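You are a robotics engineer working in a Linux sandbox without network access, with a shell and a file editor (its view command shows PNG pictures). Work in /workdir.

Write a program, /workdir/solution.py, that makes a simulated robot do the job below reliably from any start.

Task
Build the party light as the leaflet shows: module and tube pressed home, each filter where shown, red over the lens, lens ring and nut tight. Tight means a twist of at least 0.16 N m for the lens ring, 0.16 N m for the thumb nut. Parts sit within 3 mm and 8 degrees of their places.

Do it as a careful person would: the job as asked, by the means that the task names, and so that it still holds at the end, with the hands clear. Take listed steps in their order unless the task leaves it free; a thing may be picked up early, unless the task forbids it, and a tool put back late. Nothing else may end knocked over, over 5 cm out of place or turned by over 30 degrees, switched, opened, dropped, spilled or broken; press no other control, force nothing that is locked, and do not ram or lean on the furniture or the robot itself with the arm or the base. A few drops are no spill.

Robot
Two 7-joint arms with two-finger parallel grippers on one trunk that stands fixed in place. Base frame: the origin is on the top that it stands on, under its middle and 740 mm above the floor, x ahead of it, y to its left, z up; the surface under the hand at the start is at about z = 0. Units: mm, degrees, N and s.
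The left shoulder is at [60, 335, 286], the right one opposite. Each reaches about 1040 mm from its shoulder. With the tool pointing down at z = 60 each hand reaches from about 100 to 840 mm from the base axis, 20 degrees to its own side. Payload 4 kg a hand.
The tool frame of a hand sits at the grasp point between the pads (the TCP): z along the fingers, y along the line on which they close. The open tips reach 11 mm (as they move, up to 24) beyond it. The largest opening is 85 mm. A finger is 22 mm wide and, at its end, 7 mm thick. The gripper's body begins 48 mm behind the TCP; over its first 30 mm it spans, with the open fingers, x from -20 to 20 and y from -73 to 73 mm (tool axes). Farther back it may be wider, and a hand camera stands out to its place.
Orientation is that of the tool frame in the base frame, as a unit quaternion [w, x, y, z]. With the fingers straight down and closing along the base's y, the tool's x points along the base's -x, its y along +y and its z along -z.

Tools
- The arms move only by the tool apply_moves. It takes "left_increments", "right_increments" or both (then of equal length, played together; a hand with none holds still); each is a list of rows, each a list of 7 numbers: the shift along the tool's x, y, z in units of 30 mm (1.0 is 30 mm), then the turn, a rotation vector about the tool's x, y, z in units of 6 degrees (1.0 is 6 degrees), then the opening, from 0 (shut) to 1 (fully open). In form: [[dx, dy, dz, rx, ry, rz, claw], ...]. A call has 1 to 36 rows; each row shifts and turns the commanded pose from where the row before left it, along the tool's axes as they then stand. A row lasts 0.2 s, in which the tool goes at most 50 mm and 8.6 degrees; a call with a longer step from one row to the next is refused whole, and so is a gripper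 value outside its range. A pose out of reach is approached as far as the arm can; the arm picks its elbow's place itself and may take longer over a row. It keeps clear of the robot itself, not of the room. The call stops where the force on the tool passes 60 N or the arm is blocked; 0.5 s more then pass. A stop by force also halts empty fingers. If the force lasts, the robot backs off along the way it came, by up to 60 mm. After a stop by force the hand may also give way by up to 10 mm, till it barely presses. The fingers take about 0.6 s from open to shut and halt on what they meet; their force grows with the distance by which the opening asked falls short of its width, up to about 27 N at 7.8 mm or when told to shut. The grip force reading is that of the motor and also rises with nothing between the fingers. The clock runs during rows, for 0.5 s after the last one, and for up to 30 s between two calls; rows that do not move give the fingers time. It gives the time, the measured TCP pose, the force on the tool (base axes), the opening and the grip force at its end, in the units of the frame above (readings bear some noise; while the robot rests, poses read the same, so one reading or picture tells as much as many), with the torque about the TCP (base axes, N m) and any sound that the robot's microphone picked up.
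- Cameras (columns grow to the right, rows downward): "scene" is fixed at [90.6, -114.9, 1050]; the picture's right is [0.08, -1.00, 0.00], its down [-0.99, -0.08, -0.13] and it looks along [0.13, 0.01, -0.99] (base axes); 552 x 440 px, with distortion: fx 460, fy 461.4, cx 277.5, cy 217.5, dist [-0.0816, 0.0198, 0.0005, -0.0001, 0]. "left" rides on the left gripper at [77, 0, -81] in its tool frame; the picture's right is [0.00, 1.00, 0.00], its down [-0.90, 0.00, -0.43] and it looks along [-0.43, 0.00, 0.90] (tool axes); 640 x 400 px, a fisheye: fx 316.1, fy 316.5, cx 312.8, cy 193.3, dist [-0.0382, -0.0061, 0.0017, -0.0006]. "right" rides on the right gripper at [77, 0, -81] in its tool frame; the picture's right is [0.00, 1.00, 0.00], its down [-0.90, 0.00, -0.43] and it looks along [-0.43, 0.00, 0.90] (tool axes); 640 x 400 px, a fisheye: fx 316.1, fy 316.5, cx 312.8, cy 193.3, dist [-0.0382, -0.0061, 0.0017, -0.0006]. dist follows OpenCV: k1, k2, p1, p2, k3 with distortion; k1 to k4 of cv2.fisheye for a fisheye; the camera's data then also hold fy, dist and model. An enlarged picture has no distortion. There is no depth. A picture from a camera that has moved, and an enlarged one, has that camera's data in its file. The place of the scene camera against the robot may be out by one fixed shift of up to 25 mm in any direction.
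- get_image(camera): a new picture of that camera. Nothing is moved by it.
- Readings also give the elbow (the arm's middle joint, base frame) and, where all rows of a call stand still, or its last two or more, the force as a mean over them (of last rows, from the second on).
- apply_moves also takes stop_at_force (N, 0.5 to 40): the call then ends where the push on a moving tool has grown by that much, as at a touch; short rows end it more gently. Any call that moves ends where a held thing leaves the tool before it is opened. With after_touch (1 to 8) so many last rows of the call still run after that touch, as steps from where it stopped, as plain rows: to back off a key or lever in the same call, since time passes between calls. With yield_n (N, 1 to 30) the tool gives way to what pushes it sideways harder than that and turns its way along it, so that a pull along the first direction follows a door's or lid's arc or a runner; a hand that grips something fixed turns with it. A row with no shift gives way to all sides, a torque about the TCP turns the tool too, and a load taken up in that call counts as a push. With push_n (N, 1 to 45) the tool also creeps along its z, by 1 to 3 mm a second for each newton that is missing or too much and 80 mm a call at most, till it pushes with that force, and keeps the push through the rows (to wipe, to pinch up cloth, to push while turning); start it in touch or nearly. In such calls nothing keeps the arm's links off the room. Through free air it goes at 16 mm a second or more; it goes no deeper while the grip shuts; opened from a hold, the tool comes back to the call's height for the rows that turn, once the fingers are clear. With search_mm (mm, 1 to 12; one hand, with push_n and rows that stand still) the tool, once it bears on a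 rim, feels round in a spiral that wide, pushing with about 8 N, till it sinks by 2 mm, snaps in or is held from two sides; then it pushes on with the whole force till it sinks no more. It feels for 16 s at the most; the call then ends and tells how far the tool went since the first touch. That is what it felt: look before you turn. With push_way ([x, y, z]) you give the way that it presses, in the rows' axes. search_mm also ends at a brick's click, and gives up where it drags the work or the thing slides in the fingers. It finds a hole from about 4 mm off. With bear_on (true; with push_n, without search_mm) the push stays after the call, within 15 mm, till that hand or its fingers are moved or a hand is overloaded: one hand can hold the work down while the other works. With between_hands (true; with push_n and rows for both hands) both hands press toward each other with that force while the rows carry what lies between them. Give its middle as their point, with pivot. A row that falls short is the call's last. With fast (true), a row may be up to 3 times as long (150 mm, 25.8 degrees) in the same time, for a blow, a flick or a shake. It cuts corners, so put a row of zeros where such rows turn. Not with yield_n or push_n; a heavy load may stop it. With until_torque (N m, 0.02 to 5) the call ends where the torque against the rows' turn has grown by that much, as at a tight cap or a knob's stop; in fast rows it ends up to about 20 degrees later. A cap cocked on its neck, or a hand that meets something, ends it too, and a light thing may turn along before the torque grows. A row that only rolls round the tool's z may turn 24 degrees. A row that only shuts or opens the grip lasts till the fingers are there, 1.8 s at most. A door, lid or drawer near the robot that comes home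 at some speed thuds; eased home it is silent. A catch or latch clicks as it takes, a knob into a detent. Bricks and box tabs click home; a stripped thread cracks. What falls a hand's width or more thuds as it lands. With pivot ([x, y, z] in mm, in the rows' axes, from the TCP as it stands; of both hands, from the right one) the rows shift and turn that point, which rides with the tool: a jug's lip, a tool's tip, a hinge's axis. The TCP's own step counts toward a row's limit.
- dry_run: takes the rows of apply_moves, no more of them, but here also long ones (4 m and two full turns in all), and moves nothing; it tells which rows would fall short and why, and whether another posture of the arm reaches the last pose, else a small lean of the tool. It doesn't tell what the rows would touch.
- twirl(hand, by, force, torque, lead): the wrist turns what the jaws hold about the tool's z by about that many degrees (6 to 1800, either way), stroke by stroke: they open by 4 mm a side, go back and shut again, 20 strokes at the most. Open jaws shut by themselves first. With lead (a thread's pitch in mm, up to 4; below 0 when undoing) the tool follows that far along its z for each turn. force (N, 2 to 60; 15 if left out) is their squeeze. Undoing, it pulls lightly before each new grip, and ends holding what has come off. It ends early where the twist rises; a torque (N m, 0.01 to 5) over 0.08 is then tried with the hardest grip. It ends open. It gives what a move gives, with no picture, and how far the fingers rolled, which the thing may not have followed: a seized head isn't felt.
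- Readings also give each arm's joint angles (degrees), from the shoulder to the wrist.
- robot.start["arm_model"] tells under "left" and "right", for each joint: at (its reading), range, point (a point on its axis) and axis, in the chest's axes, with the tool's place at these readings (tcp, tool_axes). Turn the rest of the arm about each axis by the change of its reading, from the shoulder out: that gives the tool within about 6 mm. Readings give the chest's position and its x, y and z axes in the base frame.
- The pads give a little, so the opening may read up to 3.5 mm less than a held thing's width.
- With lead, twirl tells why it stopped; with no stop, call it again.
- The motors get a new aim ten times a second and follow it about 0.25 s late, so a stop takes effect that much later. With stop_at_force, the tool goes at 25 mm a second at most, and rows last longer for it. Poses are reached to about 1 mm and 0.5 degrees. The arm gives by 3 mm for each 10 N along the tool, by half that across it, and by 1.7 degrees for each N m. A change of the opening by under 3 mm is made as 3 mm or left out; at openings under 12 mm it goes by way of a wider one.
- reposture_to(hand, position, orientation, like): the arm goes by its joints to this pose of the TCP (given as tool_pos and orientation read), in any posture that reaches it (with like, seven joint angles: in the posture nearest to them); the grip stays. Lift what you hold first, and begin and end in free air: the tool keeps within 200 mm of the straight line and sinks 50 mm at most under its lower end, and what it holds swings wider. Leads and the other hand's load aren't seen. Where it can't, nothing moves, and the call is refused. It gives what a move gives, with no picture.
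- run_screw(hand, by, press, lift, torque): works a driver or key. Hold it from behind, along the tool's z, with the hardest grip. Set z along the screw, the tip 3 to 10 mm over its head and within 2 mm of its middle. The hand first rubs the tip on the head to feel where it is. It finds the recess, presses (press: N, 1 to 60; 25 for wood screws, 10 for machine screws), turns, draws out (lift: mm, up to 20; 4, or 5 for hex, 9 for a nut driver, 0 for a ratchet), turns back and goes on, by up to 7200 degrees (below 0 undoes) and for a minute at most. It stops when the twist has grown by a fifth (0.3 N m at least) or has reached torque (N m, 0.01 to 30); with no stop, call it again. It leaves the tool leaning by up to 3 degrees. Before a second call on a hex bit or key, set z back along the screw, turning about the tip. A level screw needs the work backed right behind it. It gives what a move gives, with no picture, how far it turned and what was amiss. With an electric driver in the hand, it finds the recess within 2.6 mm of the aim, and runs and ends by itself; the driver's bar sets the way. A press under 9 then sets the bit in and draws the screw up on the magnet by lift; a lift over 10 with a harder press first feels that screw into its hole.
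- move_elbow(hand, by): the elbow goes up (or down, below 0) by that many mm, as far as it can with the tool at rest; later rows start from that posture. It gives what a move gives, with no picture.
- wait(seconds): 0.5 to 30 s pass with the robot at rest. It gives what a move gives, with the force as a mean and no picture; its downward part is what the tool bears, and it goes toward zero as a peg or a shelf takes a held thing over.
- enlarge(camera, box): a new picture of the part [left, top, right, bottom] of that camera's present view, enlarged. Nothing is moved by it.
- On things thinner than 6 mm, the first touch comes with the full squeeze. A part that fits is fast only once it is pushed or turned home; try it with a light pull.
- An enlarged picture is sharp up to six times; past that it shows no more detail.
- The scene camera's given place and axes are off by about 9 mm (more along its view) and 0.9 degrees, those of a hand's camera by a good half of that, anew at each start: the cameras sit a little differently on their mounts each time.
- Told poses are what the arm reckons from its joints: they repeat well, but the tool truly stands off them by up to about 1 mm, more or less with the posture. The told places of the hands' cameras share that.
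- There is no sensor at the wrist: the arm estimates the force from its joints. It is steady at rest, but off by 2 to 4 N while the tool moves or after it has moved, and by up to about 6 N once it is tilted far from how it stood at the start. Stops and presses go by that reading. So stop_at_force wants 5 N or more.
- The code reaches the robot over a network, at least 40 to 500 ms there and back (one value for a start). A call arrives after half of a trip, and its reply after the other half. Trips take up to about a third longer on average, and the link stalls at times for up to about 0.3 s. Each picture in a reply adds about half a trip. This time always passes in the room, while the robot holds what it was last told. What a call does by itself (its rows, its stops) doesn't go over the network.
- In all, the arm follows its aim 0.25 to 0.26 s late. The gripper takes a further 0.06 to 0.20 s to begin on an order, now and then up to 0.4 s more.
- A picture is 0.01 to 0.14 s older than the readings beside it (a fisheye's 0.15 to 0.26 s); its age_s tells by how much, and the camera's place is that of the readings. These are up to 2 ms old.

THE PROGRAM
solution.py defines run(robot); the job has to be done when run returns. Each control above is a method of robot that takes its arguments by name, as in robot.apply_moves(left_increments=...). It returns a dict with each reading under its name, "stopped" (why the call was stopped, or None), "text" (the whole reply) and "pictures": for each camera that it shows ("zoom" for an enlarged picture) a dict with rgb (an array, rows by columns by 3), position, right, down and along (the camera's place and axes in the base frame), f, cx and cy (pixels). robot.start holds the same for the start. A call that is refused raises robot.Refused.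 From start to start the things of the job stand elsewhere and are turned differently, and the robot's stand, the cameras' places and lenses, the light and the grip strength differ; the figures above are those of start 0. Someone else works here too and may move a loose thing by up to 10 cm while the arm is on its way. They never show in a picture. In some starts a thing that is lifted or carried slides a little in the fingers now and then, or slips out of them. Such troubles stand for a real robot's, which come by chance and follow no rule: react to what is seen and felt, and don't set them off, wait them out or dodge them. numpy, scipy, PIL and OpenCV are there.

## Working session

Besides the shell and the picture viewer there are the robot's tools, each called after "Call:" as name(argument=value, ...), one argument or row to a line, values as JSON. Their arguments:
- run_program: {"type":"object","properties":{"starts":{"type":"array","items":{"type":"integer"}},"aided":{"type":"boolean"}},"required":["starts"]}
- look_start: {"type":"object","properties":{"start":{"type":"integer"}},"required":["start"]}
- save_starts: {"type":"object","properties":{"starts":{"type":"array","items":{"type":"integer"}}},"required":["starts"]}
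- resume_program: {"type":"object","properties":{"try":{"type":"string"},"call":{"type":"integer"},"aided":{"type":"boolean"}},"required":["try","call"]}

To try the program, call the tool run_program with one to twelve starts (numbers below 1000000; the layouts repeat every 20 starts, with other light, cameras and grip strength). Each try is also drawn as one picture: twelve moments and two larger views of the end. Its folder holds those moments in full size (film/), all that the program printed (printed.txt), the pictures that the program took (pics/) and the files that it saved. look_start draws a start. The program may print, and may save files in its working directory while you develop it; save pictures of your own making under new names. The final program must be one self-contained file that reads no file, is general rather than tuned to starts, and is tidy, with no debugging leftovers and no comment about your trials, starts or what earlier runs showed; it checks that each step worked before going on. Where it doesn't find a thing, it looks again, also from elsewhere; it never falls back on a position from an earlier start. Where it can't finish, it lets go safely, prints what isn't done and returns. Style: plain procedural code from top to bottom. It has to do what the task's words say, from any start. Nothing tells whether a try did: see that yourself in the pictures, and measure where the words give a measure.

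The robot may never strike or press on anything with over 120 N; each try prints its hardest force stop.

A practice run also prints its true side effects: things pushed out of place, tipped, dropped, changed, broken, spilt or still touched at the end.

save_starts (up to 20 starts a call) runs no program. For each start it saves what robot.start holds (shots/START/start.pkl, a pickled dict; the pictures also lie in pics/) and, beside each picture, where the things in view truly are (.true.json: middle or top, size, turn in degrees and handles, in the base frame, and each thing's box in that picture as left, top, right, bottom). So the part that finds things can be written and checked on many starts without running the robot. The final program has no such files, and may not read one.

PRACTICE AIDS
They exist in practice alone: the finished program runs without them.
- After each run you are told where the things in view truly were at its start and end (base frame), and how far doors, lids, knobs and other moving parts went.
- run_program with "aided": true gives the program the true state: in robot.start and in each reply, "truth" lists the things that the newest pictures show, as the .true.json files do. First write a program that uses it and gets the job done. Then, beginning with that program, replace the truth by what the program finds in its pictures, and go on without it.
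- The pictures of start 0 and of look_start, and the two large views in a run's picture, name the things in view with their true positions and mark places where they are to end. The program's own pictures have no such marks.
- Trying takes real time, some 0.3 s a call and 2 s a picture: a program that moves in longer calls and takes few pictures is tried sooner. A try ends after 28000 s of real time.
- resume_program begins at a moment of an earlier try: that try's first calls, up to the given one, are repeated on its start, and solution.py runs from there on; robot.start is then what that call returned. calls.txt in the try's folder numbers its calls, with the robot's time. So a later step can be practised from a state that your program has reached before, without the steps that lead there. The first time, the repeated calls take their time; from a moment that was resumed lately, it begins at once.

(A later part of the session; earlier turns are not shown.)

```bash
cd /workdir; ls; wc -l src/*.py; cat dev/mk.sh; cat dev/log.py; cat src/a_head.py src/b_move.py
```

```text
__pycache__
dev
old
pics
runs
shots
solution.py
src
start0
  253 src/a_head.py
  191 src/b_move.py
  182 src/c_see.py
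   85 src/d_find.py
  210 src/e_scan.py
  149 src/f_plan.py
  465 src/g_act.py
 1535 total
cd /workdir && cat src/[a-y]_*.py dev/log.py $@ > solution.py && python3 -m py_compile solution.py


import pickle as _pk, time as _time, os as _os
np.set_printoptions(precision=1, suppress=True, linewidth=200)
_N=[0];_CALLS=[0]
_as_view=as_view
def as_view(hand,picture):
    v=_as_view(hand,picture);v.id=None
    if picture is not state.lens[hand]:
        _N[0]+=1;v.id=_N[0]
        ok,png=cv2.imencode('.png',picture['rgb'])
        _pk.dump(dict(png=png,view={k:x for k,x in vars(v).items() if k!='image'},things=dict(state.things),mounted=list(state.mounted),play=state.play,held=state.held and vars(state.held).copy(),leaflet=getattr(state,'leaflet',None),wood=dict(state.wood),truth=state.read.get('truth')),open(f'v{v.id:03d}.pkl','wb'))
    return v
_LONG=dict(housing='party light housing',wheel='filter wheel',tube='lens tube',ring='lens ring',nut='thumb nut',module='led module',red='red filter',green='green filter',blue='blue filter',yellow='yellow filter')
_LOG=open('log.txt','w')
def L(*a):print(f"{getattr(state,'read',{}).get('time',0):6.1f}",*a,file=_LOG,flush=True)
_FF=open('fits.pkl','wb');_TOP=['']
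_fit=fit
def fit(view,shape,pose,freedom,reach,blockers=(),axes=None):
    P,q=_fit(view,shape,pose,freedom,reach,blockers,axes)
    _FF.write(_pk.dumps(dict(id=view.id,shape=shape,pose=pose,freedom=freedom,reach=reach,blockers=blockers,axes=axes,out=P,q=q)));_FF.flush()
    n=[k for k in SHAPES if SHAPES[k][0][:2]==shape[0][:2]]
    if n and _TOP[-1]!='check' and (q>.4 or view.dist is None and _TOP[-1]!='scan'):L('  fit',view.id,n[0] if len(n)==1 else 'filter',P[:3,3],'moved',(P-pose)[:3,3],Rotation.from_matrix(P[:3,:3]@pose[:3,:3].T).as_rotvec(degrees=True),'q %.2f'%q)
    return P,q
_note=note
def note(reply):
    r=_note(reply)
    x=[l[:110] for l in reply['text'].splitlines() if l.startswith('heard') or 'out of reach' in l]+([reply['stopped'][:110]] if reply.get('stopped') else [])
    if x:L('   !',x)
    return r
def _trace(name):
    f=globals()[name]
    def g(*a,**k):
        L(name,*[x for x in a if isinstance(x,(str,int,float)) or (isinstance(x,np.ndarray) and x.ndim==1)])
        _TOP.append(name)
        try:return f(*a,**k)
        except Trouble as e:
            if not hasattr(e,'seen'):L(name,'TROUBLE',e);e.seen=1
            raise
        finally:_TOP.pop()
    g.__name__=name
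    globals()[name]=g
for _n in 'fetch travel scan survey park pick mount put_down seat tighten shift release check find measure_base back_off press_on_top press_under_ring align'.split():
    if _n in globals():_trace(_n)

def _tr(n):
    t=[t for t in (state.read.get('truth') or []) if t['name']==_LONG[n]]
    return t and (t[0]['centre'],t[0]['yaw'],t[0]['tilt'],t[0]['foot_top_z'])
_look=look
def look(hand,name,pose):
    v=_look(hand,name,pose)
    if state.read.get('truth'):L('  truth',name,_tr(name))
    return v
class _Robot:
    def __init__(s,r):s._r=r;s.start=r.start;s.Refused=r.Refused
    def __getattr__(s,n):
        f=getattr(s._r,n)
        def g(**k):
            try:x=f(**k)
            except s.Refused as e:L('   REFUSED',n,str(e)[:100]);raise
            _CALLS[0]+=1
            return x
        return g
_stroke=stroke
def stroke(hand,name,*a):
    hard=state.opening[hand]==0;r=_stroke(hand,name,*a)
    if hard and state.read.get('truth'):
        note(state.robot.get_image(camera=hand));L('   yaws',[(n,_tr(n) and _tr(n)[1]) for n in (name,'tube' if name=='ring' else 'wheel','housing')])
    return r
_RESUME=None;_LIMIT=1900;_SETBACKS=7
def _load():
    d=_pk.load(open(_RESUME,'rb'));r=state.robot
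    vars(state).update(dict(blocked=dict.fromkeys(SIDE,0))|d['state']);state.robot=r;_CALLS[0]=d['calls'];_N[0]=d['n'];return d['step']
_persist=persist;_SKIP=[None]
def persist(action,name):
    if _SKIP[0]:
        if _SKIP[0]!=(action.__name__,name):return
        _load();_SKIP[0]=None
    d={k:x for k,x in vars(state).items() if k!='robot'}
    _pk.dump(dict(state=d,calls=_CALLS[0],n=_N[0],step=(action.__name__,name)),open(f's_{action.__name__}_{name}.pkl','wb'))
    L('STEP',action.__name__,name,'call',_CALLS[0])
    return _persist(action,name)
_back_off=back_off
def back_off():
    if state.setbacks>=_SETBACKS or state.read['time']>_LIMIT:print('ABORT',state.done);raise SystemExit
    _back_off()
_begin=begin;_survey=survey
def begin(robot):
    if not _RESUME:return _begin(_Robot(robot))
    state.robot=_Robot(robot);_SKIP[0]=_load()
_get_ready=get_ready
def get_ready():
    if not _SKIP[0]:_get_ready()
def survey(*a,**k):
    if not _SKIP[0]:_survey(*a,**k)
_run=run
def run(robot):
    try:_run(robot)
    except SystemExit:pass
"""Builds the party light: module, tube, lens ring, wheel, four filters, thumb nut.

The hand cameras find each part by its colours and then fit its edges. A part is
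measured on the table, again in the fingers and again when it has been let go.
Lengths are in mm and angles in degrees. A tool pose is (x, y, z, yaw, pitch):
yaw is the heading of the camera's side, and pitch leans the fingers that way.
The pose of a thing is a 4 x 4 matrix with its origin at the foot of its axis.
"""
import re
from collections import namedtuple
from contextlib import suppress
from functools import cache
from operator import itemgetter
from types import SimpleNamespace

import cv2
import numpy as np
from scipy.ndimage import distance_transform_edt
from scipy.spatial.transform import Rotation

UP = np.array([0.0, 0.0, 1.0])
SIDE = {"left": 1, "right": -1}
OTHER = {"left": "right", "right": "left"}
UPPER_ARM, FOREARM, WRIST = 420.8, 314.4, 309.5
LOW, HIGH, BOUNDS = 190, 350, 820

# A shape is (solids, hollows). Each of them is a drum (x, y, radius, foot, top)
# or a box (x, y, half length, half width, foot, top).
SPOKES = [(50, 0), (0, 50), (-50, 0), (0, -50)]
FILTER = ([(0, 0, 13, 0, 6), (0, 0, 15.6, 6, 17)], [(0, 0, 11.7, 14.8, 17), (0, 0, 10.7, 0, 5.8)])
SHAPES = {
    "housing": (
        [(38, 0, 79.2, 59.4, 0, 40), (0, 0, 16.45, 40, 50.7), (50, 0, 12.75, 40, 46.4),
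         (50, 0, 6.95, 46.4, 97.4), (50, 0, 4, 4, 97.4, 111.7), (50, 0, 2.9, 111.7, 132)]
        + [(38 + x, y, 2.4, 40, 40) for x in (71, -71) for y in (51, -51)],
        [(0, 0, 7.2, 41, 50.7)],
    ),
    "module": ([(0, 0, 7, 0, 9), (0, 0, 11.4, 9, 27)], []),
    "tube": (
        [(0, 0, 20, 0, 34.1), (0, 0, 17.7, 34.1, 42)] + [(0, 0, 20, z, z + 1) for z in (20, 24, 28)],
        [(0, 0, 15.5, 0, 42), (0, 0, 16.7, 0, 33)],
    ),
    "ring": ([(0, 0, 21.75, 0, 16)], [(0, 0, 15, 14, 16), (0, 0, 19.7, 0, 10), (0, 0, 14.9, 10, 10)]),
    "wheel": (
        [(0, 0, 71.7, 0, 6), (0, 0, 12.25, 6, 24)],
        [(x, y, 13.6, 0, 6) for x, y in SPOKES] + [(0, 0, 4.4, 4.4, 0, 24)],
    ),
    "red": FILTER, "yellow": FILTER, "blue": FILTER, "green": FILTER,
    "nut": ([(0, 0, 8.7, 0, 5), (0, 0, 14.05, 5, 16)], [(0, 0, 3.5, 0, 16)]),
}

# A part's width in the fingers and how far above its foot they end; what it is mounted on, and where;
# the heights of its foot on the rim of that place and when it has been set in; the turn that its thread takes.
Part = namedtuple("Part", "width pads base seat rim rest thread", defaults=[0])
PARTS = {
    "module": Part(22.8, 11, "housing", (0, 0, 41.5), 52, 42.5),
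    "tube": Part(40.2, 14, "housing", (0, 0, 40), 51, 41),
    "ring": Part(43.8, 4, "housing", (0, 0, 74), 82, 78.2, 900),
    "wheel": Part(24.6, 8, "housing", (50, 0, 97.4), 132, 97.4),
    "red": Part(31.6, 8.5, "wheel", (-50, 0, 0), 103.4, 97.4),
    "yellow": Part(31.6, 8.5, "wheel", (0, 50, 0), 103.4, 97.4),
    "blue": Part(31.6, 8.5, "wheel", (50, 0, 0), 103.4, 97.4),
    "green": Part(31.6, 8.5, "wheel", (0, -50, 0), 103.4, 97.4),
    "nut": Part(28.2, 4, "wheel", (0, 0, 24), 132, 127, 2160),
}
PUSH_FITS, FILTERS = ("module", "tube"), ("red", "yellow", "blue", "green")
SPARE = 12

state = SimpleNamespace()


class Trouble(Exception):
    """A step did not go as planned."""


# ---------------------------------------------------------------- geometry

def frame(place=(0, 0, 0), turn=(0, 0, 0)):
    pose = np.eye(4)
    pose[:3, :3] = Rotation.from_rotvec(np.radians(turn)).as_matrix()
    pose[:3, 3] = place
    return pose


def carried(pose, points):
    return points @ pose[:3, :3].T + pose[:3, 3]


def local(pose, points):
    return (points - pose[:3, 3]) @ pose[:3, :3]


def heading(vector):
    return np.degrees(np.arctan2(vector[..., 1], vector[..., 0]))


def wrapped(angle):
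    return (angle + 180) % 360 - 180


def length(vector):
    return np.linalg.norm(vector, axis=-1)


def circle(radius, count):
    angle = np.linspace(0, 2 * np.pi, count, endpoint=False)
    return radius * np.c_[np.cos(angle), np.sin(angle), 0 * angle]


def gap_to_solid(solid, points):
    x, y, z = points[..., 0] - solid[0], points[..., 1] - solid[1], points[..., 2]
    if len(solid) == 5:
        sideways = np.hypot(x, y) - solid[2]
    else:
        sideways = np.maximum(abs(x) - solid[2], abs(y) - solid[3])
    return np.maximum(sideways, np.maximum(solid[-2] - z, z - solid[-1]))


def body(name):
    """The shape of a thing with its hollows filled, and the space under the wheel too."""
    return SHAPES[name][0] + [(0, 0, 71.7, -100, 0)] * (name == "wheel"), []


def gap_to(shape, pose, points):
    """How far points are from a shape; below zero inside it."""
    points = local(pose, points)
    gap = np.min([gap_to_solid(solid, points) for solid in shape[0]], axis=0)
    for *outline, foot, top in shape[1]:
        gap = np.maximum(gap, -gap_to_solid((*outline, foot - 0.3, top + 0.3), points))
    return gap


def height(name):
    return max(solid[-1] for solid in SHAPES[name][0])


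def middle_of(name, pose):
    return carried(pose, height(name) / 2 * UP)


def seat_of(name, housing=None):
    """Where a part belongs; the wheel is taken as it stands within its play."""
    if name == "housing":
        return state.things[name] if housing is None else housing
    pose = seat_of(PARTS[name].base, housing) @ frame(PARTS[name].seat)
    return pose @ state.play if name == "wheel" else pose


def rest_of(name):
    """Where a part comes to rest when it is put in, before any pressing or screwing."""
    pose = seat_of(name)
    pose[2, 3] = PARTS[name].rest
    return pose


def known_things(housing=None):
    """The poses of the loose things and of those on the housing, as far as they are known."""
    housing = state.things.get("housing") if housing is None else housing
    return state.things | {name: seat_of(name, housing) for name in state.mounted if housing is not None}


# ---------------------------------------------------------------- the arms

def tool_axes(poses):
    yaw, pitch = np.radians(poses[..., 3]), np.radians(poses[..., 4])
    c, s, cp, sp = np.cos(yaw), np.sin(yaw), np.cos(pitch), np.sin(pitch)
    rows = [[c * cp, s, c * sp], [s * cp, -c, s * sp], [sp, 0 * c, -cp]]
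    return np.stack([np.stack(row, -1) for row in rows], -2)


def tool_frame(pose):
    result = frame(pose[:3])
    result[:3, :3] = tool_axes(np.asarray(pose, float))
    return result


def raised(pose, by):
    return pose + np.array([0, 0, by, 0, 0])


def tips(width):
    """How far the finger tips reach beyond the TCP at this opening."""
    return -32.6 + np.sqrt(57.15 ** 2 - (width / 2 - 4.9) ** 2)


def shoulder(hand):
    return np.array([60.0, 330.0 * SIDE[hand], 286.0])


def posture(hand, poses):
    """The joint angles that reach these poses with the elbow up."""
    axes = tool_axes(poses)
    along = axes[..., 2]
    reach = poses[..., :3] - WRIST * along - shoulder(hand)
    span, swing = length(reach), np.radians(heading(reach))

    def corner(a, b, opposite):
        return np.arccos(np.clip((a * a + b * b - opposite ** 2) / (2 * a * b), -1, 1))

    def about(axis, a, b):
        return np.arctan2(np.sum(np.cross(a, b) * axis, -1), np.sum(a * b, -1))

    bend = np.pi - corner(UPPER_ARM, FOREARM, span)
    lean = np.arccos(reach[..., 2] / span) - corner(UPPER_ARM, span, FOREARM)
    outward = np.stack([np.cos(swing), np.sin(swing), 0 * swing], -1)
    fore = outward * np.sin(lean + bend)[..., None] + UP * np.cos(lean + bend)[..., None]
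    hinge = np.cross(fore, along)
    side = SIDE[hand]
    joints = [-side * swing, lean, 0 * lean, bend, side * about(fore, np.cross(UP, outward), hinge),
              np.arccos(np.clip(np.sum(fore * along, -1), -1, 1)),
              side * about(along, hinge, -axes[..., 1])]
    return np.degrees(np.stack(joints, -1))


def arm_chain(hand, joints):
    """Shoulder, elbow, wrist and TCP for rows of joint angles, and the tool's axes."""
    rolls = joints[:, ::2] * SIDE[hand] * [-1, 1, 1, 1] + [0, 0, 0, 180]
    turn, places = Rotation.identity(), [shoulder(hand) + 0 * joints[:, :3]]
    for i, link in enumerate((UPPER_ARM, FOREARM, WRIST)):
        turn = turn * Rotation.from_euler("ZY", np.c_[rolls[:, i], joints[:, 2 * i + 1]], degrees=True)
        places.append(places[-1] + turn.apply(link * UP))
    return np.stack(places, 1), (turn * Rotation.from_rotvec(rolls[:, 3:] * UP, degrees=True)).as_matrix()


def joint_room(joints):
    """Degrees left to the nearest end of the joints' useful ranges."""
    low = np.array([-150, -110, -90, 22, -125, -90, -169])
    high = np.array([150, 110, 90, 141, 125, 112, 169])
    return np.minimum(joints - low, high - joints).min(-1)


def arm_balls(hand, joints, width, load=()):
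    """Balls that cover load, hand and forearm: their middles, radii, and a weight for each one's gap."""
    half, end = width / 2, tips(width)
    pairs = [(7.5, half + 3.6, end - 3.6, 3.6, 3), (5.5, half + 6, end - 14, 6, 3),
             (5, half + 7, end - 28, 7, 2), (8, half + 9, end - 44, 9, 2), (4, half + 24, end - 52, 10, 1),
             (0, 18, -68, 22, 1), (0, 52, -70, 22, 1)]
    balls = [(i * x, j * y, z, r, w) for x, y, z, r, w in pairs for i in {1, -1 if x else 1} for j in (1, -1)]
    balls += [(x, j * y, z, r, 1) for x, y, z, r in [(81, 10, -98, 24), (57, 22, -150, 34)] for j in (1, -1)]
    balls += [(-40, 0, -102, 26, 1)] + [(0, 0, -z, 46, 1) for z in range(110, 311, 40)]
    balls = np.array(balls + [(*point, 0, 1) for point in load], float)
    places, axes = arm_chain(hand, joints)
    middles = places[:, 3:] + balls[:, :3] @ axes.transpose(0, 2, 1)
    forearm = places[:, 2:3] + np.linspace(0.2, 1, 5)[:, None] * (places[:, 1:2] - places[:, 2:3])
    return np.concatenate([middles, forearm], 1), np.r_[balls[:, 3], [55] * 5], np.r_[balls[:, 4], [1] * 5]


def fingers(width):
    """The two fingers as a shape in the tool frame, a little larger than they are."""
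    half, end = width / 2, tips(width)
    steps = [(4, 11.5, 4.3, end - 39, end + 0.5), (11, 12, 6, end - 45, end - 5),
             (17, 15, 17, end - 90, end - 30)]
    return [(0, j * (half + y), hx, hy, low, high) for y, hx, hy, low, high in steps for j in (1, -1)], []


# ---------------------------------------------------------------- room and routes

def obstacles():
    stand = [(0, 0, 52, 0, 90), (-10, 0, 86, 28, 0, 103), (-88, 0, 102, 30, 0, 450)]
    stand += [(*shoulder(hand)[:2], 55, 0, 345) for hand in SIDE]
    stand += [(0, side * (BOUNDS + 500), 2000, 500, -100, 2000) for side in SIDE.values()]
    easel, wall = [(70, 0, 70, 222, 0, 315)], [(705, 0, 500, 2000, -100, 2000)]
    things = [(body(name), pose) for name, pose in [*known_things().items(), *state.coming]]
    return [((stand, []), np.eye(4)), ((easel, []), state.leaflet @ frame(turn=(0, 30, 0))),
            ((wall, []), state.leaflet)] + things


def room_at(points):
    gaps = [gap_to(shape, pose, points) for shape, pose in obstacles()]
    gaps += [np.maximum(on_map(spread, points), points[..., 2] - top) for spread, top in state.clutter]
    return np.min(gaps, axis=0)


def holds(hand):
    return state.held is not None and state.held.hand == hand


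def clearance(hand, joints, width, load=()):
    """The least gap, for each posture, between the arm with its load and all that is known to be about."""
    middles, radii, weights = arm_balls(hand, joints, width, load)
    chain = arm_chain(OTHER[hand], posture(OTHER[hand], state.parking[OTHER[hand]])[None])[0][0]
    spine = np.concatenate([np.linspace(a, b, 6) for a, b in zip(chain, chain[1:])])
    other_arm = (length(middles[:, :, None] - spine) - np.repeat([65, 65, 95], 6)).min(-1)
    table = middles[..., 2] + 5 * (weights - 1)
    return ((np.min([table, room_at(middles), other_arm], axis=0) - radii) * weights).min(-1)


def lifts(hand, pose):
    """The postures straight above a pose from which the arm may swing."""
    poses = np.array([raised(pose, z - pose[2]) for z in np.arange(max(pose[2], LOW), max(pose[2], 440) + 1, 50)])
    joints = posture(hand, poses)
    return [tuple(row) for row in joints[:max(1, np.cumprod(joint_room(joints) > -2).sum())]]


def folds(joints, way):
    """Detours by postures with the arm drawn in, here or swung on this way, each with its cost."""
    return [(0, [])] + [(25 + ahead / 2, [(joints[0] + way * ahead, lean, 0, bend, 0, 180 - lean - bend, joints[6])])
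                        for lean, bend in ((-2, 100), (18, 72)) for ahead in (0, 25, 50)]


def route(hand, goal):
    """The shortest clear chain of postures from above the hand to above a goal, or None."""
    width = state.opening[hand] or state.read[hand + "_width"]
    load = carried(state.held.pose, contour(state.held.name)[::8]) if holds(hand) else ()

    @cache
    def is_clear(a, b):
        gaps = clearance(hand, np.linspace(a, b, 40), width, load)
        margin = np.clip(gaps[[0, -1]].min() - 3, 0, 20)
        return gaps[-1] > 0 and np.all(gaps > np.minimum(np.maximum.accumulate(gaps) - 3, margin))

    firsts, lasts = lifts(hand, state.aim[hand]), lifts(hand, goal)
    onward = np.sign(lasts[0][0] - firsts[0][0])
    chains = [(6 * (i + j) + cost + more, [first, *early, *late, last])
              for cost, early in folds(firsts[0], onward) for more, late in folds(lasts[0], -onward)
              for i, first in enumerate(firsts) for j, last in enumerate(lasts)]
    for _, chain in sorted(chains):
        if all(is_clear(a, b) for a, b in zip(chain, chain[1:])):
            return np.array(chain)
    return None


# ---------------------------------------------------------------- moving

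def note(reply):
    """Keeps a reply's readings. A push fit is fast from its snap until it pops."""
    state.read.update({key: value for key, value in reply.items() if key != "pictures"})
    for sound in re.findall("snap|pop", " ".join(re.findall("heard.*", reply["text"]))):
        state.fast = sound == "snap"
    return reply


def measured_frame(hand):
    w, x, y, z = state.read[hand + "_orientation"]
    pose = frame(state.read[hand + "_tool_pos"])
    pose[:3, :3] = Rotation.from_quat([x, y, z, w]).as_matrix()
    return pose


def as_pose(tool):
    return np.r_[tool[:3, 3], heading(tool[:3, 1]) + 90, np.degrees(np.arctan2(tool[2, 0], -tool[2, 2]))]


def measured(hand):
    return as_pose(measured_frame(hand))


def set_aim(hand, tool):
    state.command[hand], state.aim[hand] = tool, as_pose(tool)


def play(hand, rows, **options):
    """Sends rows of steps and openings. Tells whether the touch or twist that was asked for ended them."""
    for first in range(0, len(rows), 36):
        part = np.round(np.array(rows[first:first + 36]) / (30, 30, 30, 6, 6, 6, 85), 7).tolist()
        reply = note(state.robot.apply_moves(**{hand + "_increments": part}, **options))
        why = reply["stopped"] or "out of reach" * ("out of reach" in reply["text"])
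        if "as much as was asked" in why:
            set_aim(hand, tool_frame(raised(state.aim[hand], measured(hand)[2] - state.aim[hand][2])))
            return True
        if why:
            set_aim(hand, measured_frame(hand))
            if "until_torque" in options and re.search("torque grew|left the tool", why):
                return "torque grew" in why
            raise Trouble(f"the {hand} arm stopped: {why}")
    return False


def follow(hand, goals, rest=0, step=45, turn=8, **options):
    """Goes straight from one tool frame to the next, by at most so many mm and degrees a row."""
    rows = []
    for goal in goals:
        change = np.linalg.inv(state.command[hand]) @ goal
        shift, spin = change[:3, 3], Rotation.from_matrix(change[:3, :3]).as_rotvec(degrees=True)
        count = int(np.ceil(max(length(shift) / step, length(spin) / turn, 1)))
        rows += [[*shift @ frame(turn=spin * k / count)[:3, :3] / count, *spin / count, state.opening[hand]]
                 for k in range(count)]
        set_aim(hand, goal)
    return play(hand, rows + [[0] * 6 + [state.opening[hand]]] * rest, **options)


def go(hand, goal, **options):
    return follow(hand, [tool_frame(goal)], **options)


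def roll(hand, by, shift, **options):
    """Shifts an upright hand a little along its own axes, and then turns it about the vertical."""
    return follow(hand, [state.command[hand] @ frame(shift, -angle * UP) for angle in (0, by)], **options)


def set_opening(hand, *widths):
    state.opening[hand] = widths[-1]
    play(hand, [[0] * 6 + [width] for width in widths])


def frames_of(hand, joints):
    places, axes = arm_chain(hand, joints)
    return [frame(place, Rotation.from_matrix(turn).as_rotvec(degrees=True)) for place, turn in zip(places[:, 3], axes)]


def swing(hand, start, end):
    """Goes from one posture to another by the joints or, if the robot declines, along the same way by rows."""
    legs = np.linspace(start, end, int(max(abs(end - start)[[0, 4, 5]]) // 80) + 2)
    for before, joints in zip(legs, legs[1:]):
        way = frames_of(hand, np.linspace(before, joints, 9)[1:])
        x, y, z, w = Rotation.from_matrix(way[-1][:3, :3]).as_quat().tolist()
        try:
            reply = note(state.robot.reposture_to(hand=hand, position=way[-1][:3, 3].tolist(),
                                                  orientation=[w, x, y, z], like=joints.tolist()))
        except state.robot.Refused:
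            follow(hand, way)
            continue
        set_aim(hand, measured_frame(hand) if reply["stopped"] else way[-1])
        if reply["stopped"]:
            raise Trouble(f"the {hand} arm stopped: {reply['stopped']}")


def travel(hand, goal, rest=2):
    """Straight up, over, and straight down, with the other arm parked."""
    if not state.parked[OTHER[hand]]:
        park(OTHER[hand])
    chain = route(hand, goal)
    if chain is None:
        state.blocked[hand] += 1
        raise Trouble(f"no clear way for the {hand} arm")
    state.parked[hand] = False
    climb = frames_of(hand, chain[:1])[0][2, 3] - state.aim[hand][2]
    if climb > 1:
        go(hand, raised(state.aim[hand], climb))
    for joints in chain[1:]:
        swing(hand, np.array(state.read[hand + "_joint angles"]), joints)
    go(hand, goal, rest=rest)


def park(hand):
    """Takes an arm out of the way, to its own side."""
    for angle in sorted(range(-60, 141, 10), key=lambda angle: abs(angle - 88)):
        yaw = SIDE[hand] * angle
        place = np.r_[carried(frame(shoulder(hand), (0, 0, yaw)), np.array([300, 0, 0]))[:2], HIGH, yaw, 0]
        if clearance(hand, posture(hand, place[None]), 85)[0] > 40 and route(hand, place) is not None:
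            travel(hand, place, rest=0)
            state.parking[hand], state.parked[hand] = place, True
            return
    raise Trouble(f"no place to park the {hand} arm")
```

```bash
cd /workdir; cat src/c_see.py src/d_find.py src/e_scan.py
```

```text
# ---------------------------------------------------------------- pictures

CAMERA = frame((77, 0, -81), (0, -25.5, 0)) @ frame(turn=(0, 0, 90))


def project(view, points):
    x, y, z = np.moveaxis(local(view.camera, points), -1, 0)
    if view.dist is None:
        scale = 1 / np.maximum(z, 1e-3)
    else:
        off_axis = np.hypot(x, y) + 1e-9
        angle = np.minimum(np.arctan2(off_axis, z), 1.4)
        scale = angle * np.polyval([*view.dist[::-1], 1], angle ** 2) / off_axis
    return np.stack([x * scale, y * scale], -1) * view.focus + view.middle


def as_view(hand, picture):
    """A picture together with its lens and the camera's place."""
    tool = measured_frame(hand)
    return SimpleNamespace(
        hand=hand, tool=tool, camera=tool @ state.mount[hand], width=state.read[hand + "_width"],
        image=picture["rgb"].astype(np.float32), dist=picture.get("dist"),
        focus=np.array([picture["f"], picture.get("fy", picture["f"])]),
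        middle=np.array([picture["cx"], picture["cy"]]))


def wide_view(hand):
    return as_view(hand, note(state.robot.get_image(camera=hand))["pictures"][hand])


def close_view(hand, points):
    """An enlarged picture of the part of the view that holds these points."""
    pixels = project(as_view(hand, state.lens[hand]), points)
    low, high = (np.clip(corner, 30, (610, 370)) for corner in (pixels.min(0), pixels.max(0)))
    middle, half = (low + high) / 2, max(high - low) / 2 + 30
    box = np.clip([*middle - half, *middle + half], 0, (640, 400, 640, 400)).astype(int)
    return as_view(hand, note(state.robot.enlarge(camera=hand, box=box.tolist()))["pictures"]["zoom"])


def in_picture(view, pixels, margin=0):
    return ((pixels >= margin) & (pixels <= np.array(view.image.shape[1::-1]) - 1 - margin)).all(-1)


def sample(image, pixels):
    pixels = pixels.astype(np.float32)
    return cv2.remap(image, pixels[..., 0], pixels[..., 1], cv2.INTER_LINEAR)


def pixels_per_mm(view, point):
    return view.focus[0] / length(point - view.camera[:3, 3])


# ---------------------------------------------------------------- fitting edges

QUALITY = itemgetter(1)


def outline(shape, eye):
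    """Points on the edges and flanks of a shape as seen from the eye, and the way each edge runs."""
    points, ways, lines = [], [], []
    for x, y, *half, foot, top in shape[0] + shape[1]:
        middle = np.array([x, y, 0.0])
        if len(half) == 1:
            rim = circle(half[0], int(np.clip(4 * half[0], 12, 100)))
            points += [middle + rim + z * UP for z in {foot, top}]
            ways += [np.cross(UP, rim) / half[0]] * len({foot, top})
            spread = np.arccos(min(1, half[0] / length((eye - middle)[:2])))
            angles = np.radians(heading(eye - middle)) + np.array([spread, -spread])
            corners = middle + half[0] * np.c_[np.cos(angles), np.sin(angles), [0, 0]]
        else:
            corners = middle + np.array([(1, 1, 0), (-1, 1, 0), (-1, -1, 0), (1, -1, 0)]) * [*half, 0]
            lines += [(corners[i - 1] + z * UP, corners[i] + z * UP) for i in range(4) for z in (foot, top)]
        if top > foot + 1:
            lines += [(corner + foot * UP, corner + top * UP) for corner in corners]
    for a, b in lines:
        count = int(np.clip(length(b - a) / 1.5, 2, 30))
        points.append(np.linspace(a, b, count + 2)[1:-1])
        ways.append(np.tile((b - a) / length(b - a), (count, 1)))
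    return np.concatenate(points), np.concatenate(ways)


def contour(name):
    return outline(SHAPES[name], np.full(3, 1000))[0]


def visible_edges(view, shape, pose, blockers):
    eye = view.camera[:3, 3]
    points, ways = outline(shape, local(pose, eye))
    places = carried(pose, points)
    keep = (places[:, 2] > 0.8) & (gap_to(shape, pose, places) < 0.4) & in_picture(view, project(view, places), 6)
    points, ways, places = points[keep], ways[keep], places[keep]
    rays = (eye - places) / length(eye - places)[:, None]
    steps = np.minimum(np.linspace(0.7, 13, 70) ** 2, length(eye - places)[:, None] - 30)
    along = places[:, None] + rays[:, None] * steps[..., None]
    keep = np.all([gap_to(*body, along).min(1) > -0.1 for body in [(shape, pose), *blockers]], axis=0)
    return points[keep], ways[keep]


def edge_normals(view, pose, points, ways):
    pixels = project(view, carried(pose, points))
    run = project(view, carried(pose, points + 0.1 * ways)) - pixels
    return pixels, run[:, ::-1] * (1, -1) / (length(run)[:, None] + 1e-9)


def best_shift(view, pixels, normals, scale, reach):
    """The shift in the picture, within reach mm, that lays the edges on the most contrast."""
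    shrink = min(1, 1.6 / scale)
    image = cv2.GaussianBlur(cv2.resize(view.image, None, fx=shrink, fy=shrink, interpolation=cv2.INTER_AREA),
                             (0, 0), 0.8)
    slopes = np.stack(np.gradient(np.log(image + 20), axis=(1, 0)), -1)
    span = np.arange(-int(reach * scale * shrink), int(reach * scale * shrink) + 1)
    shifts = np.stack(np.meshgrid(span, span), -1).reshape(-1, 2)
    every = len(pixels) // 200 + 1
    spots = np.round((pixels[::every] + 0.5) * shrink - 0.5).astype(int) + shifts[:, None]
    spots = np.clip(spots, 0, np.array(image.shape[1::-1]) - 1)
    contrast = length(np.einsum("spcd,pd->spc", slopes[spots[..., 1], spots[..., 0]], normals[::every]))
    return shifts[np.argmax((contrast / (contrast + 0.06)).mean(1))] / shrink


def edge_offsets(image, pixels, normals, reach):
    """For each point, how far along its normal the picture's edge lies, and how strong that is."""
    steps = np.arange(-int(reach) - 3, int(reach) + 4)
    profile = sample(image, pixels[:, None] + normals[:, None] * steps[:, None])
    slope = length(profile[:, 2:] - profile[:, :-2])
    before, here, after = slope[:, :-2], slope[:, 1:-1], slope[:, 2:]
    strength = here / (profile[:, 2:-2].mean(-1) + 20) * (here > before) * (here >= after)
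    best = np.argmax(strength / (strength + 0.15) * np.exp(-(steps[2:-2] / (reach + 0.5)) ** 2), 1)
    before, here, after, strength = (a[np.arange(len(best)), best] for a in (before, here, after, strength))
    return steps[2:-2][best] + np.clip((after - before) / (4 * here - 2 * before - 2 * after + 1e-6), -1, 1), strength


def fit(view, shape, pose, freedom, reach, blockers=(), axes=None):
    """Moves a shape until its edges lie on those of the picture.

    freedom holds the likely size of the three shifts and three turns, along the given axes;
    zero keeps one fixed. Gives the pose and the share of the visible edges that were found.
    """
    axes = np.eye(3) if axes is None else axes
    freedom = np.array(freedom, float)
    scale = pixels_per_mm(view, pose[:3, 3])
    image = cv2.GaussianBlur(view.image, (0, 0), 1.0)

    def moved(change):
        result = frame(turn=axes @ (change * freedom)[3:]) @ pose
        result[:3, 3] = pose[:3, 3] + axes @ (change * freedom)[:3]
        return result

    change = np.zeros(6)
    for turn, slack in enumerate([None, 2.5, 2, 1.5, 1, 1, 0.6, 0.6, 0.4, 0.4, 0.4]):
        if turn in (0, 1, 5):
            points, ways = visible_edges(view, shape, moved(change), blockers)
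            if len(points) < 15:
                return pose, 0
        pixels, normals = edge_normals(view, moved(change), points, ways)
        if slack is None:
            offsets, weights = normals @ best_shift(view, pixels, normals, scale, reach), 1 / scale
        else:
            slack = max(slack * scale, 1.5)
            offsets, strength = edge_offsets(image, pixels, normals, slack)
            weights = strength / (strength + 0.1) / (1 + (2 * offsets / slack) ** 2) / slack
        slopes = np.stack([np.sum((project(view, carried(moved(change + 1e-3 * unit), points)) - pixels)
                                  * normals, 1) * 1e3 * weights for unit in np.eye(6)], 1)
        change += np.linalg.solve(slopes.T @ slopes + np.eye(6), slopes.T @ (offsets * weights) - change)
    return moved(change), np.mean((abs(offsets) < slack) & (strength > 0.05))


def calibrate(hand):
    """Finds how the camera sits on its hand from a picture of the open finger pads."""
    end, freedom = tips(85) + 0.4, (4, 4, 4, 0.5, 0.5, 0.5)
    pads = [(0, j * y, 11, half, end - 37.4, end) for j in (1, -1) for y, half in ((43.41, 0.75), (46.71, 2.55))], []
    view = close_view(hand, carried(measured_frame(hand), outline(pads, UP)[0]))
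    pose, quality = max((fit(view, pads, frame(depth * view.camera[:3, 2]) @ view.tool, freedom, 15)
                         for depth in range(-20, 21, 2)), key=QUALITY)
    for step in (3, 1.5, 1.5):
        shifts = [sign * step * way for sign in (1, -1) for way in (view.tool[:3, 2], view.camera[:3, 2])]
        pose, quality = max([(pose, quality)] + [fit(view, pads, frame(shift) @ pose, freedom, 0) for shift in shifts],
                            key=QUALITY)
    if quality > 0.7:
        state.mount[hand] = np.linalg.inv(pose) @ view.camera
    state.calibrated[hand] = quality > 0.7


# ---------------------------------------------------------------- colours and the table

CELL = 4
GRID = np.stack(np.meshgrid(np.arange(-300, 1000, CELL), np.arange(-1100, 1100, CELL), 0.0, indexing="ij"), -1)[:, :, 0]

# Hue, its tolerance, least and most saturation; grey is (0, 0) in the plane of log R/G and log B/G.
HUES = {"table": (-64, 28, 0.15, 0.44), "gold": (-75, 24, 0.46, 9), "red": (-8, 28, 0.3, 9),
        "green": (-137, 32, 0.22, 9), "blue": (115, 40, 0.22, 9), "grey": (0, 999, -1, 0.17)}


def tints(view):
    log = np.log(cv2.GaussianBlur(view.image, (0, 0), 2.5 if view.dist is None else 0.7) + 4)
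    return np.dstack([log[..., 0] - log[..., 1], log[..., 2] - log[..., 1], log.mean(-1)])


def colours(view):
    """Masks of the picture for each colour, with the wooden table as the reference."""
    tint = tints(view)
    if view.hand not in state.wood:
        state.wood[view.hand] = np.median(tint[(tint[..., 0] - tint[..., 1] > 0.3) & (tint[..., 2] > 3.9)], axis=0)
    tint += (0.12, -0.25, 0) - state.wood[view.hand]
    hue, saturation, light = heading(tint), length(tint[..., :2]), tint[..., 2]
    masks = {name: (abs(wrapped(hue - middle)) < width) & (saturation > least) & (saturation < most)
             for name, (middle, width, least, most) in HUES.items()}
    masks["table"] &= light > -1
    masks["thing"] = ~masks["table"]
    masks["dark"] = (saturation < 0.25) & (light < -0.2)
    masks["pale"] = masks["grey"] & (light > -0.45)
    return masks


def shows(view, mask, points):
    """Whether each point falls on the mask."""
    pixels = np.round(project(view, points)).astype(int)
    inside = in_picture(view, pixels)
    return inside & mask[pixels[..., 1] * inside, pixels[..., 0] * inside]


def on_map(values, points):
    cells = np.clip(np.round((points - GRID[0, 0])[..., :2] / CELL).astype(int), 0, np.array(values.shape) - 1)
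    return values[cells[..., 0], cells[..., 1]]


def blobs(mask, across):
    """The mask without what is narrower than so many cells."""
    brush = cv2.getStructuringElement(cv2.MORPH_ELLIPSE, (across, across))
    return cv2.morphologyEx(mask.astype(np.uint8), cv2.MORPH_OPEN, brush) > 0


def add_to_map(view):
    masks = colours(view)
    _, labels = cv2.connectedComponents(shows(view, blobs(masks["table"], 3), GRID).astype(np.uint8))
    bare = labels == np.argmax(np.bincount(labels.ravel(), minlength=2)[1:]) + 1
    slope = length(np.stack(np.gradient(cv2.GaussianBlur(tints(view)[..., 2], (0, 0), 0.8)), -1))
    plain = bare & shows(view, cv2.blur(slope, (3, 3)) < 0.035, GRID)
    state.space = np.maximum(state.space, CELL * distance_transform_edt(plain))
    state.bare |= bare
    state.paper |= shows(view, masks["pale"], GRID)


def map_clutter():
    """Whatever hides the table and is no part of the job, with a height that goes by its size and place."""
    for name, pose in known_things().items():
        state.bare |= gap_to(body(name), pose, GRID + 8 * UP) < 16
    depth, side, _ = np.moveaxis(local(state.leaflet, GRID), -1, 0)
    hidden = ~state.bare & ((depth < -15) | (abs(side) > 260))
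    state.clutter = [(CELL * distance_transform_edt(~mask), top) for mask, top in
                     [(blobs(hidden, 3), 20), (blobs(hidden, 17), 60), (blobs(hidden & (depth > -15), 17), 280)]]


def find_leaflet():
    """The pose of the easel's front edge: 420 mm of paper with bare table before it and at its sides."""
    evidence = np.where(state.bare, 1, -1 * state.paper).astype(np.float32)
    best = (1.7, None)
    for yaw in range(-90, 91):
        depth, side, _ = np.moveaxis(local(frame(GRID[64, 64], (0, 0, yaw)), GRID[:129, :129]), -1, 0)
        areas = [(1, (abs(depth + 10) < 10) & (abs(side) < 230)), (-1, (abs(depth - 30) < 30) & (abs(side) < 210)),
                 (0.5, (abs(depth - 15) < 15) & (abs(abs(side) - 225) < 15))]
        kernel = sum(weight * area / area.sum() for weight, area in areas).astype(np.float32)
        score = cv2.filter2D(evidence, -1, kernel, borderType=cv2.BORDER_CONSTANT)
        if score.max() > best[0]:
            best = score.max(), frame(GRID.reshape(-1, 3)[score.argmax()], (0, 0, yaw))
    return best[1]


# ---------------------------------------------------------------- finding the parts

def band(radius, height, x=0, y=0):
    return circle(radius, 12) + (x, y, height)


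def box_band(margin, height):
    ring = circle(1, 24)
    return ring / abs(ring).max(1)[:, None] * (79 + margin, 59 + margin, 0) + (38, 0, height)


# Points of each thing, and the colour that a picture shows there.
SIGNS = {
    "housing": [(band(48, 40, 38), "dark"), (box_band(-12, 40), "dark"), (box_band(22, 0), "table"),
                (band(12, 51), "pale")],
    "wheel": [(band(27, 6), "pale"), (band(67, 6), "pale"), (band(84, 3), "table"),
              (np.concatenate([band(9, 3, x, y) for x, y in SPOKES]), "table")],
    "tube": [(band(17, 41), "grey"), (band(18, 37), "grey"), (band(38, 22), "table")],
    "ring": [(band(18.5, 14), "dark"), (band(8, 14), "grey"), (band(33, 6), "table")],
    "module": [(band(9, 18), "pale"), (band(4, 4), "gold"), (band(6, 24), "pale"), (band(23, 16), "table")],
    "nut": [(band(7, 15), "gold"), (band(11, 13), "gold"), (band(24, 6), "table")],
    **{name: [(band(5, 12), colour), (band(12, 13), colour), (band(26, 6), "table")]
       for name, colour in dict(red="red", yellow="gold", blue="blue", green="green").items()},
}
LOOKOUTS = [(300, 280), (300, 30), (300, -30), (300, -280), (180, -520), (480, -450), (180, 520), (480, 400),
            (160, 120), (160, -120), (420, 120), (420, -120), (-20, -600), (-20, 600)]


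def lying(name):
    radius, foot, top = max(SHAPES[name][0], key=itemgetter(2))[2:]
    return [frame(radius * UP, yaw * UP) @ frame((-(foot + top) / 2, 0, 0), (0, 90, 0)) for yaw in range(0, 360, 15)]


def may_have_fallen(name):
    return name in state.last and name not in ("housing", "wheel")


def stances(name, fallen=False):
    """The ways in which a thing may rest on the table, as laid out or after a fall."""
    if name == "housing":
        return [frame(turn=yaw * UP) @ frame((-38, 0, 0)) for yaw in range(0, 360, 4)]
    if name == "wheel":
        return [frame(turn=yaw * UP) for yaw in range(0, 90, 4)]
    if fallen:
        return [frame(), frame(height(name) * UP, (180, 0, 0)), *lying(name)]
    return lying(name) if name == "module" else [frame()]


def signs_of(name):
    if may_have_fallen(name):
        return [SIGNS[name][0], SIGNS[name][-1]]
    if name != "housing" or not state.mounted:
        return SIGNS[name]
    if "wheel" not in state.mounted:
        return SIGNS[name][:-1]
    corners = np.array([(x, y, 40) for x, y in ((-34, 52), (-34, 36), (-22, 52), (-34, -52), (-34, -36), (-22, -52))])
    return [(band(27, 103, 50), "pale"), (band(68, 103, 50), "pale"), (corners, "dark"), (box_band(26, 0), "table")]


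def likeness(view, masks, signs, pose, places):
    """Shifts a pose to each of the places, and tells how well the colours agree there."""
    scores = np.ones(len(places))
    for points, colour in signs:
        share = shows(view, masks[colour], places[scores > 0, None] + carried(pose, points)).mean(1)
        scores[scores > 0] *= share * (share > 0.3)
    return scores


def surfaces(view, name):
    """The places in view on which a thing may rest, each set with the colour masks that apply there."""
    masks, tint = colours(view), tints(view)
    table = GRID[length((GRID - view.camera[:3, 3])[..., :2]) < 400]
    yield table[likeness(view, masks, [(band(10, 8), "thing")], frame(), table) > 0], masks
    for base, top in (("housing", 40), ("wheel", 103.4)):
        if may_have_fallen(name) and base in ("housing", *state.mounted):
            places = table[gap_to(body(base), seat_of(base), table + (top - 1) * UP) < 0] + top * UP
            if len(places):
                other = length(tint - np.median(sample(tint, project(view, places[None]))[0], axis=0)) > 0.3
                masks = masks | dict.fromkeys(("pale", "grey", "dark"), other)
                yield places, masks | {"table": masks["table"] | ~masks[SIGNS[name][0][1]]}


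def candidates(view, name):
    """Places where the picture has the colours of a thing, best first, each with its likeliest poses."""
    fallen = may_have_fallen(name)
    ways = stances(name, fallen)
    for places, masks in surfaces(view, name):
        places = places[np.min([gap_to(*thing, places + 5 * UP) for thing in obstacles()], axis=0) > 0]
        scores = np.array([likeness(view, masks, signs_of(name), frame() if fallen else way, places) for way in ways])
        for _ in range(4):
            if scores.max(initial=0) > 0.15:
                distance = length(places - places[scores.max(0).argmax()])
                near = (scores + 0.01 / (1 + distance)) * (distance < 12)
                yield [frame(places[near[i].argmax()]) @ ways[i] for i in np.argsort(-near.max(1))[:26]]
                scores[:, distance < 30] = 0


def fit_thing(view, name, pose, freedom, reach):
    """Fits a thing, leaving out what others hide of it. The filters in the wheel count as part of it."""
    solids, hollows = SHAPES[name]
    others = known_things(pose if name == "housing" else None)
    others.pop(name, None)
    for other in [other for other in FILTERS if name == "wheel" and other in state.mounted]:
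        spot = PARTS[other].seat[:2]
        solids = solids + [(*spot, *solid[2:]) for solid in FILTER[0]]
        hollows = [hollow for hollow in hollows if hollow[:2] != spot] + [(*spot, *FILTER[1][0][2:])]
        del others[other]
    if state.held:
        others[state.held.name] = view.tool @ state.held.pose
    hiding = [(SHAPES[other], place) for other, place in others.items()] + [(fingers(view.width), view.tool)]
    return fit(view, (solids, hollows), pose, freedom, reach, hiding)


def fit_in_place(view, name, pose, reach=10):
    """Fits a thing that keeps its height and its way of resting."""
    turn = 8 if name in ("housing", "wheel") or abs(pose[2, 2]) < 0.7 else 0
    return fit_thing(view, name, pose, (6, 6, 0, 0, 0, turn), reach)


def best_fit(view, name, poses):
    """The best of several fits. An upturned part is favoured, as it shows most edges of an upright one too."""
    return max((fit_in_place(view, name, pose) for pose in poses),
               key=lambda result: result[1] + 0.1 * (result[0][2, 2] < -0.7))


def scan(hand, names):
    """Looks about from where the hand is, and notes those of the named things that it finds."""
    view = wide_view(hand)
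    add_to_map(view)
    for name in names:
        best = None, 0.65
        for poses in candidates(view, name):
            close = close_view(hand, carried(poses[0], 1.2 * contour(name)))
            best = max(best, best_fit(close, name, poses), key=QUALITY)
            if best[1] > 0.8:
                break
        if best[0] is not None:
            state.things[name] = best[0]
    map_clutter()


def viewpoint(spot, distance):
    """A hand and a pose from which its camera looks at a spot on the table, or None."""
    for hand in sorted(SIDE, key=lambda hand: (holds(hand), length(shoulder(hand) - spot))):
        yaw = heading(spot - shoulder(hand))
        poses = np.array([(0, 0, 0, yaw + turn, pitch) for pitch in (25, 0, 45)
                          for turn in (0, 40, -40, 80, -80, 130, -130)])
        poses[:, :3] = spot - tool_axes(poses) @ carried(CAMERA, distance * UP)
        joints = posture(hand, poses)
        for pose in poses[(joint_room(joints) > 3) & (clearance(hand, joints, 85) > 30)]:
            return hand, pose
    return None


def survey(names, spots, least=0):
    """Looks from above one spot after another until all the named things are found."""
    for name in names:
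        state.things.pop(name, None)
    for spot in spots:
        missing = [name for name in names if name not in state.things]
        if not missing and least <= 0:
            return
        place = viewpoint(np.array([*spot, 0.0]), 440)
        if place:
            try:
                travel(*place)
            except Trouble:
                continue
            hand, least = place[0], least - 1
            if not holds(hand):
                set_opening(hand, 85)
                if not state.calibrated[hand]:
                    calibrate(hand)
            scan(hand, missing)
    missing = [name for name in names if name not in state.things]
    if missing:
        raise Trouble("cannot find the " + ", ".join(missing))


def begin(robot):
    vars(state).update(
        robot=robot, lens=robot.start["pictures"], read={}, command={}, aim={}, fast=False, held=None,
        things={}, coming=[], clutter=[], wood={}, leaflet=None,
        last={}, mounted=[], play=frame(), turned=0, done=[], setbacks=0, dice=np.random.default_rng(0),
        space=np.zeros(GRID.shape[:2]), bare=np.zeros(GRID.shape[:2], bool), paper=np.zeros(GRID.shape[:2], bool),
        mount=dict.fromkeys(SIDE, CAMERA), calibrated=dict.fromkeys(SIDE, False),
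        opening=dict.fromkeys(SIDE, 85), parked=dict.fromkeys(SIDE, True), blocked=dict.fromkeys(SIDE, 0))
    note(robot.start)
    for hand in SIDE:
        set_aim(hand, measured_frame(hand))
        add_to_map(as_view(hand, state.lens[hand]))


def get_ready():
    """Finds the leaflet's easel, from higher up and with the hands turned if need be, and parks both arms."""
    for level, turn in ((HIGH, 0), (HIGH + 70, 45), (HIGH + 70, -90)):
        for hand in SIDE:
            with suppress(Trouble):
                go(hand, state.aim[hand] + [0, 0, max(0, level - state.aim[hand][2]), turn * SIDE[hand], 0], rest=2)
            add_to_map(wide_view(hand))
        state.leaflet = find_leaflet()
        if state.leaflet is not None:
            break
    else:
        raise Trouble("cannot find the leaflet")
    state.parking = dict(state.aim)
    for hand in SIDE:
        park(hand)
```

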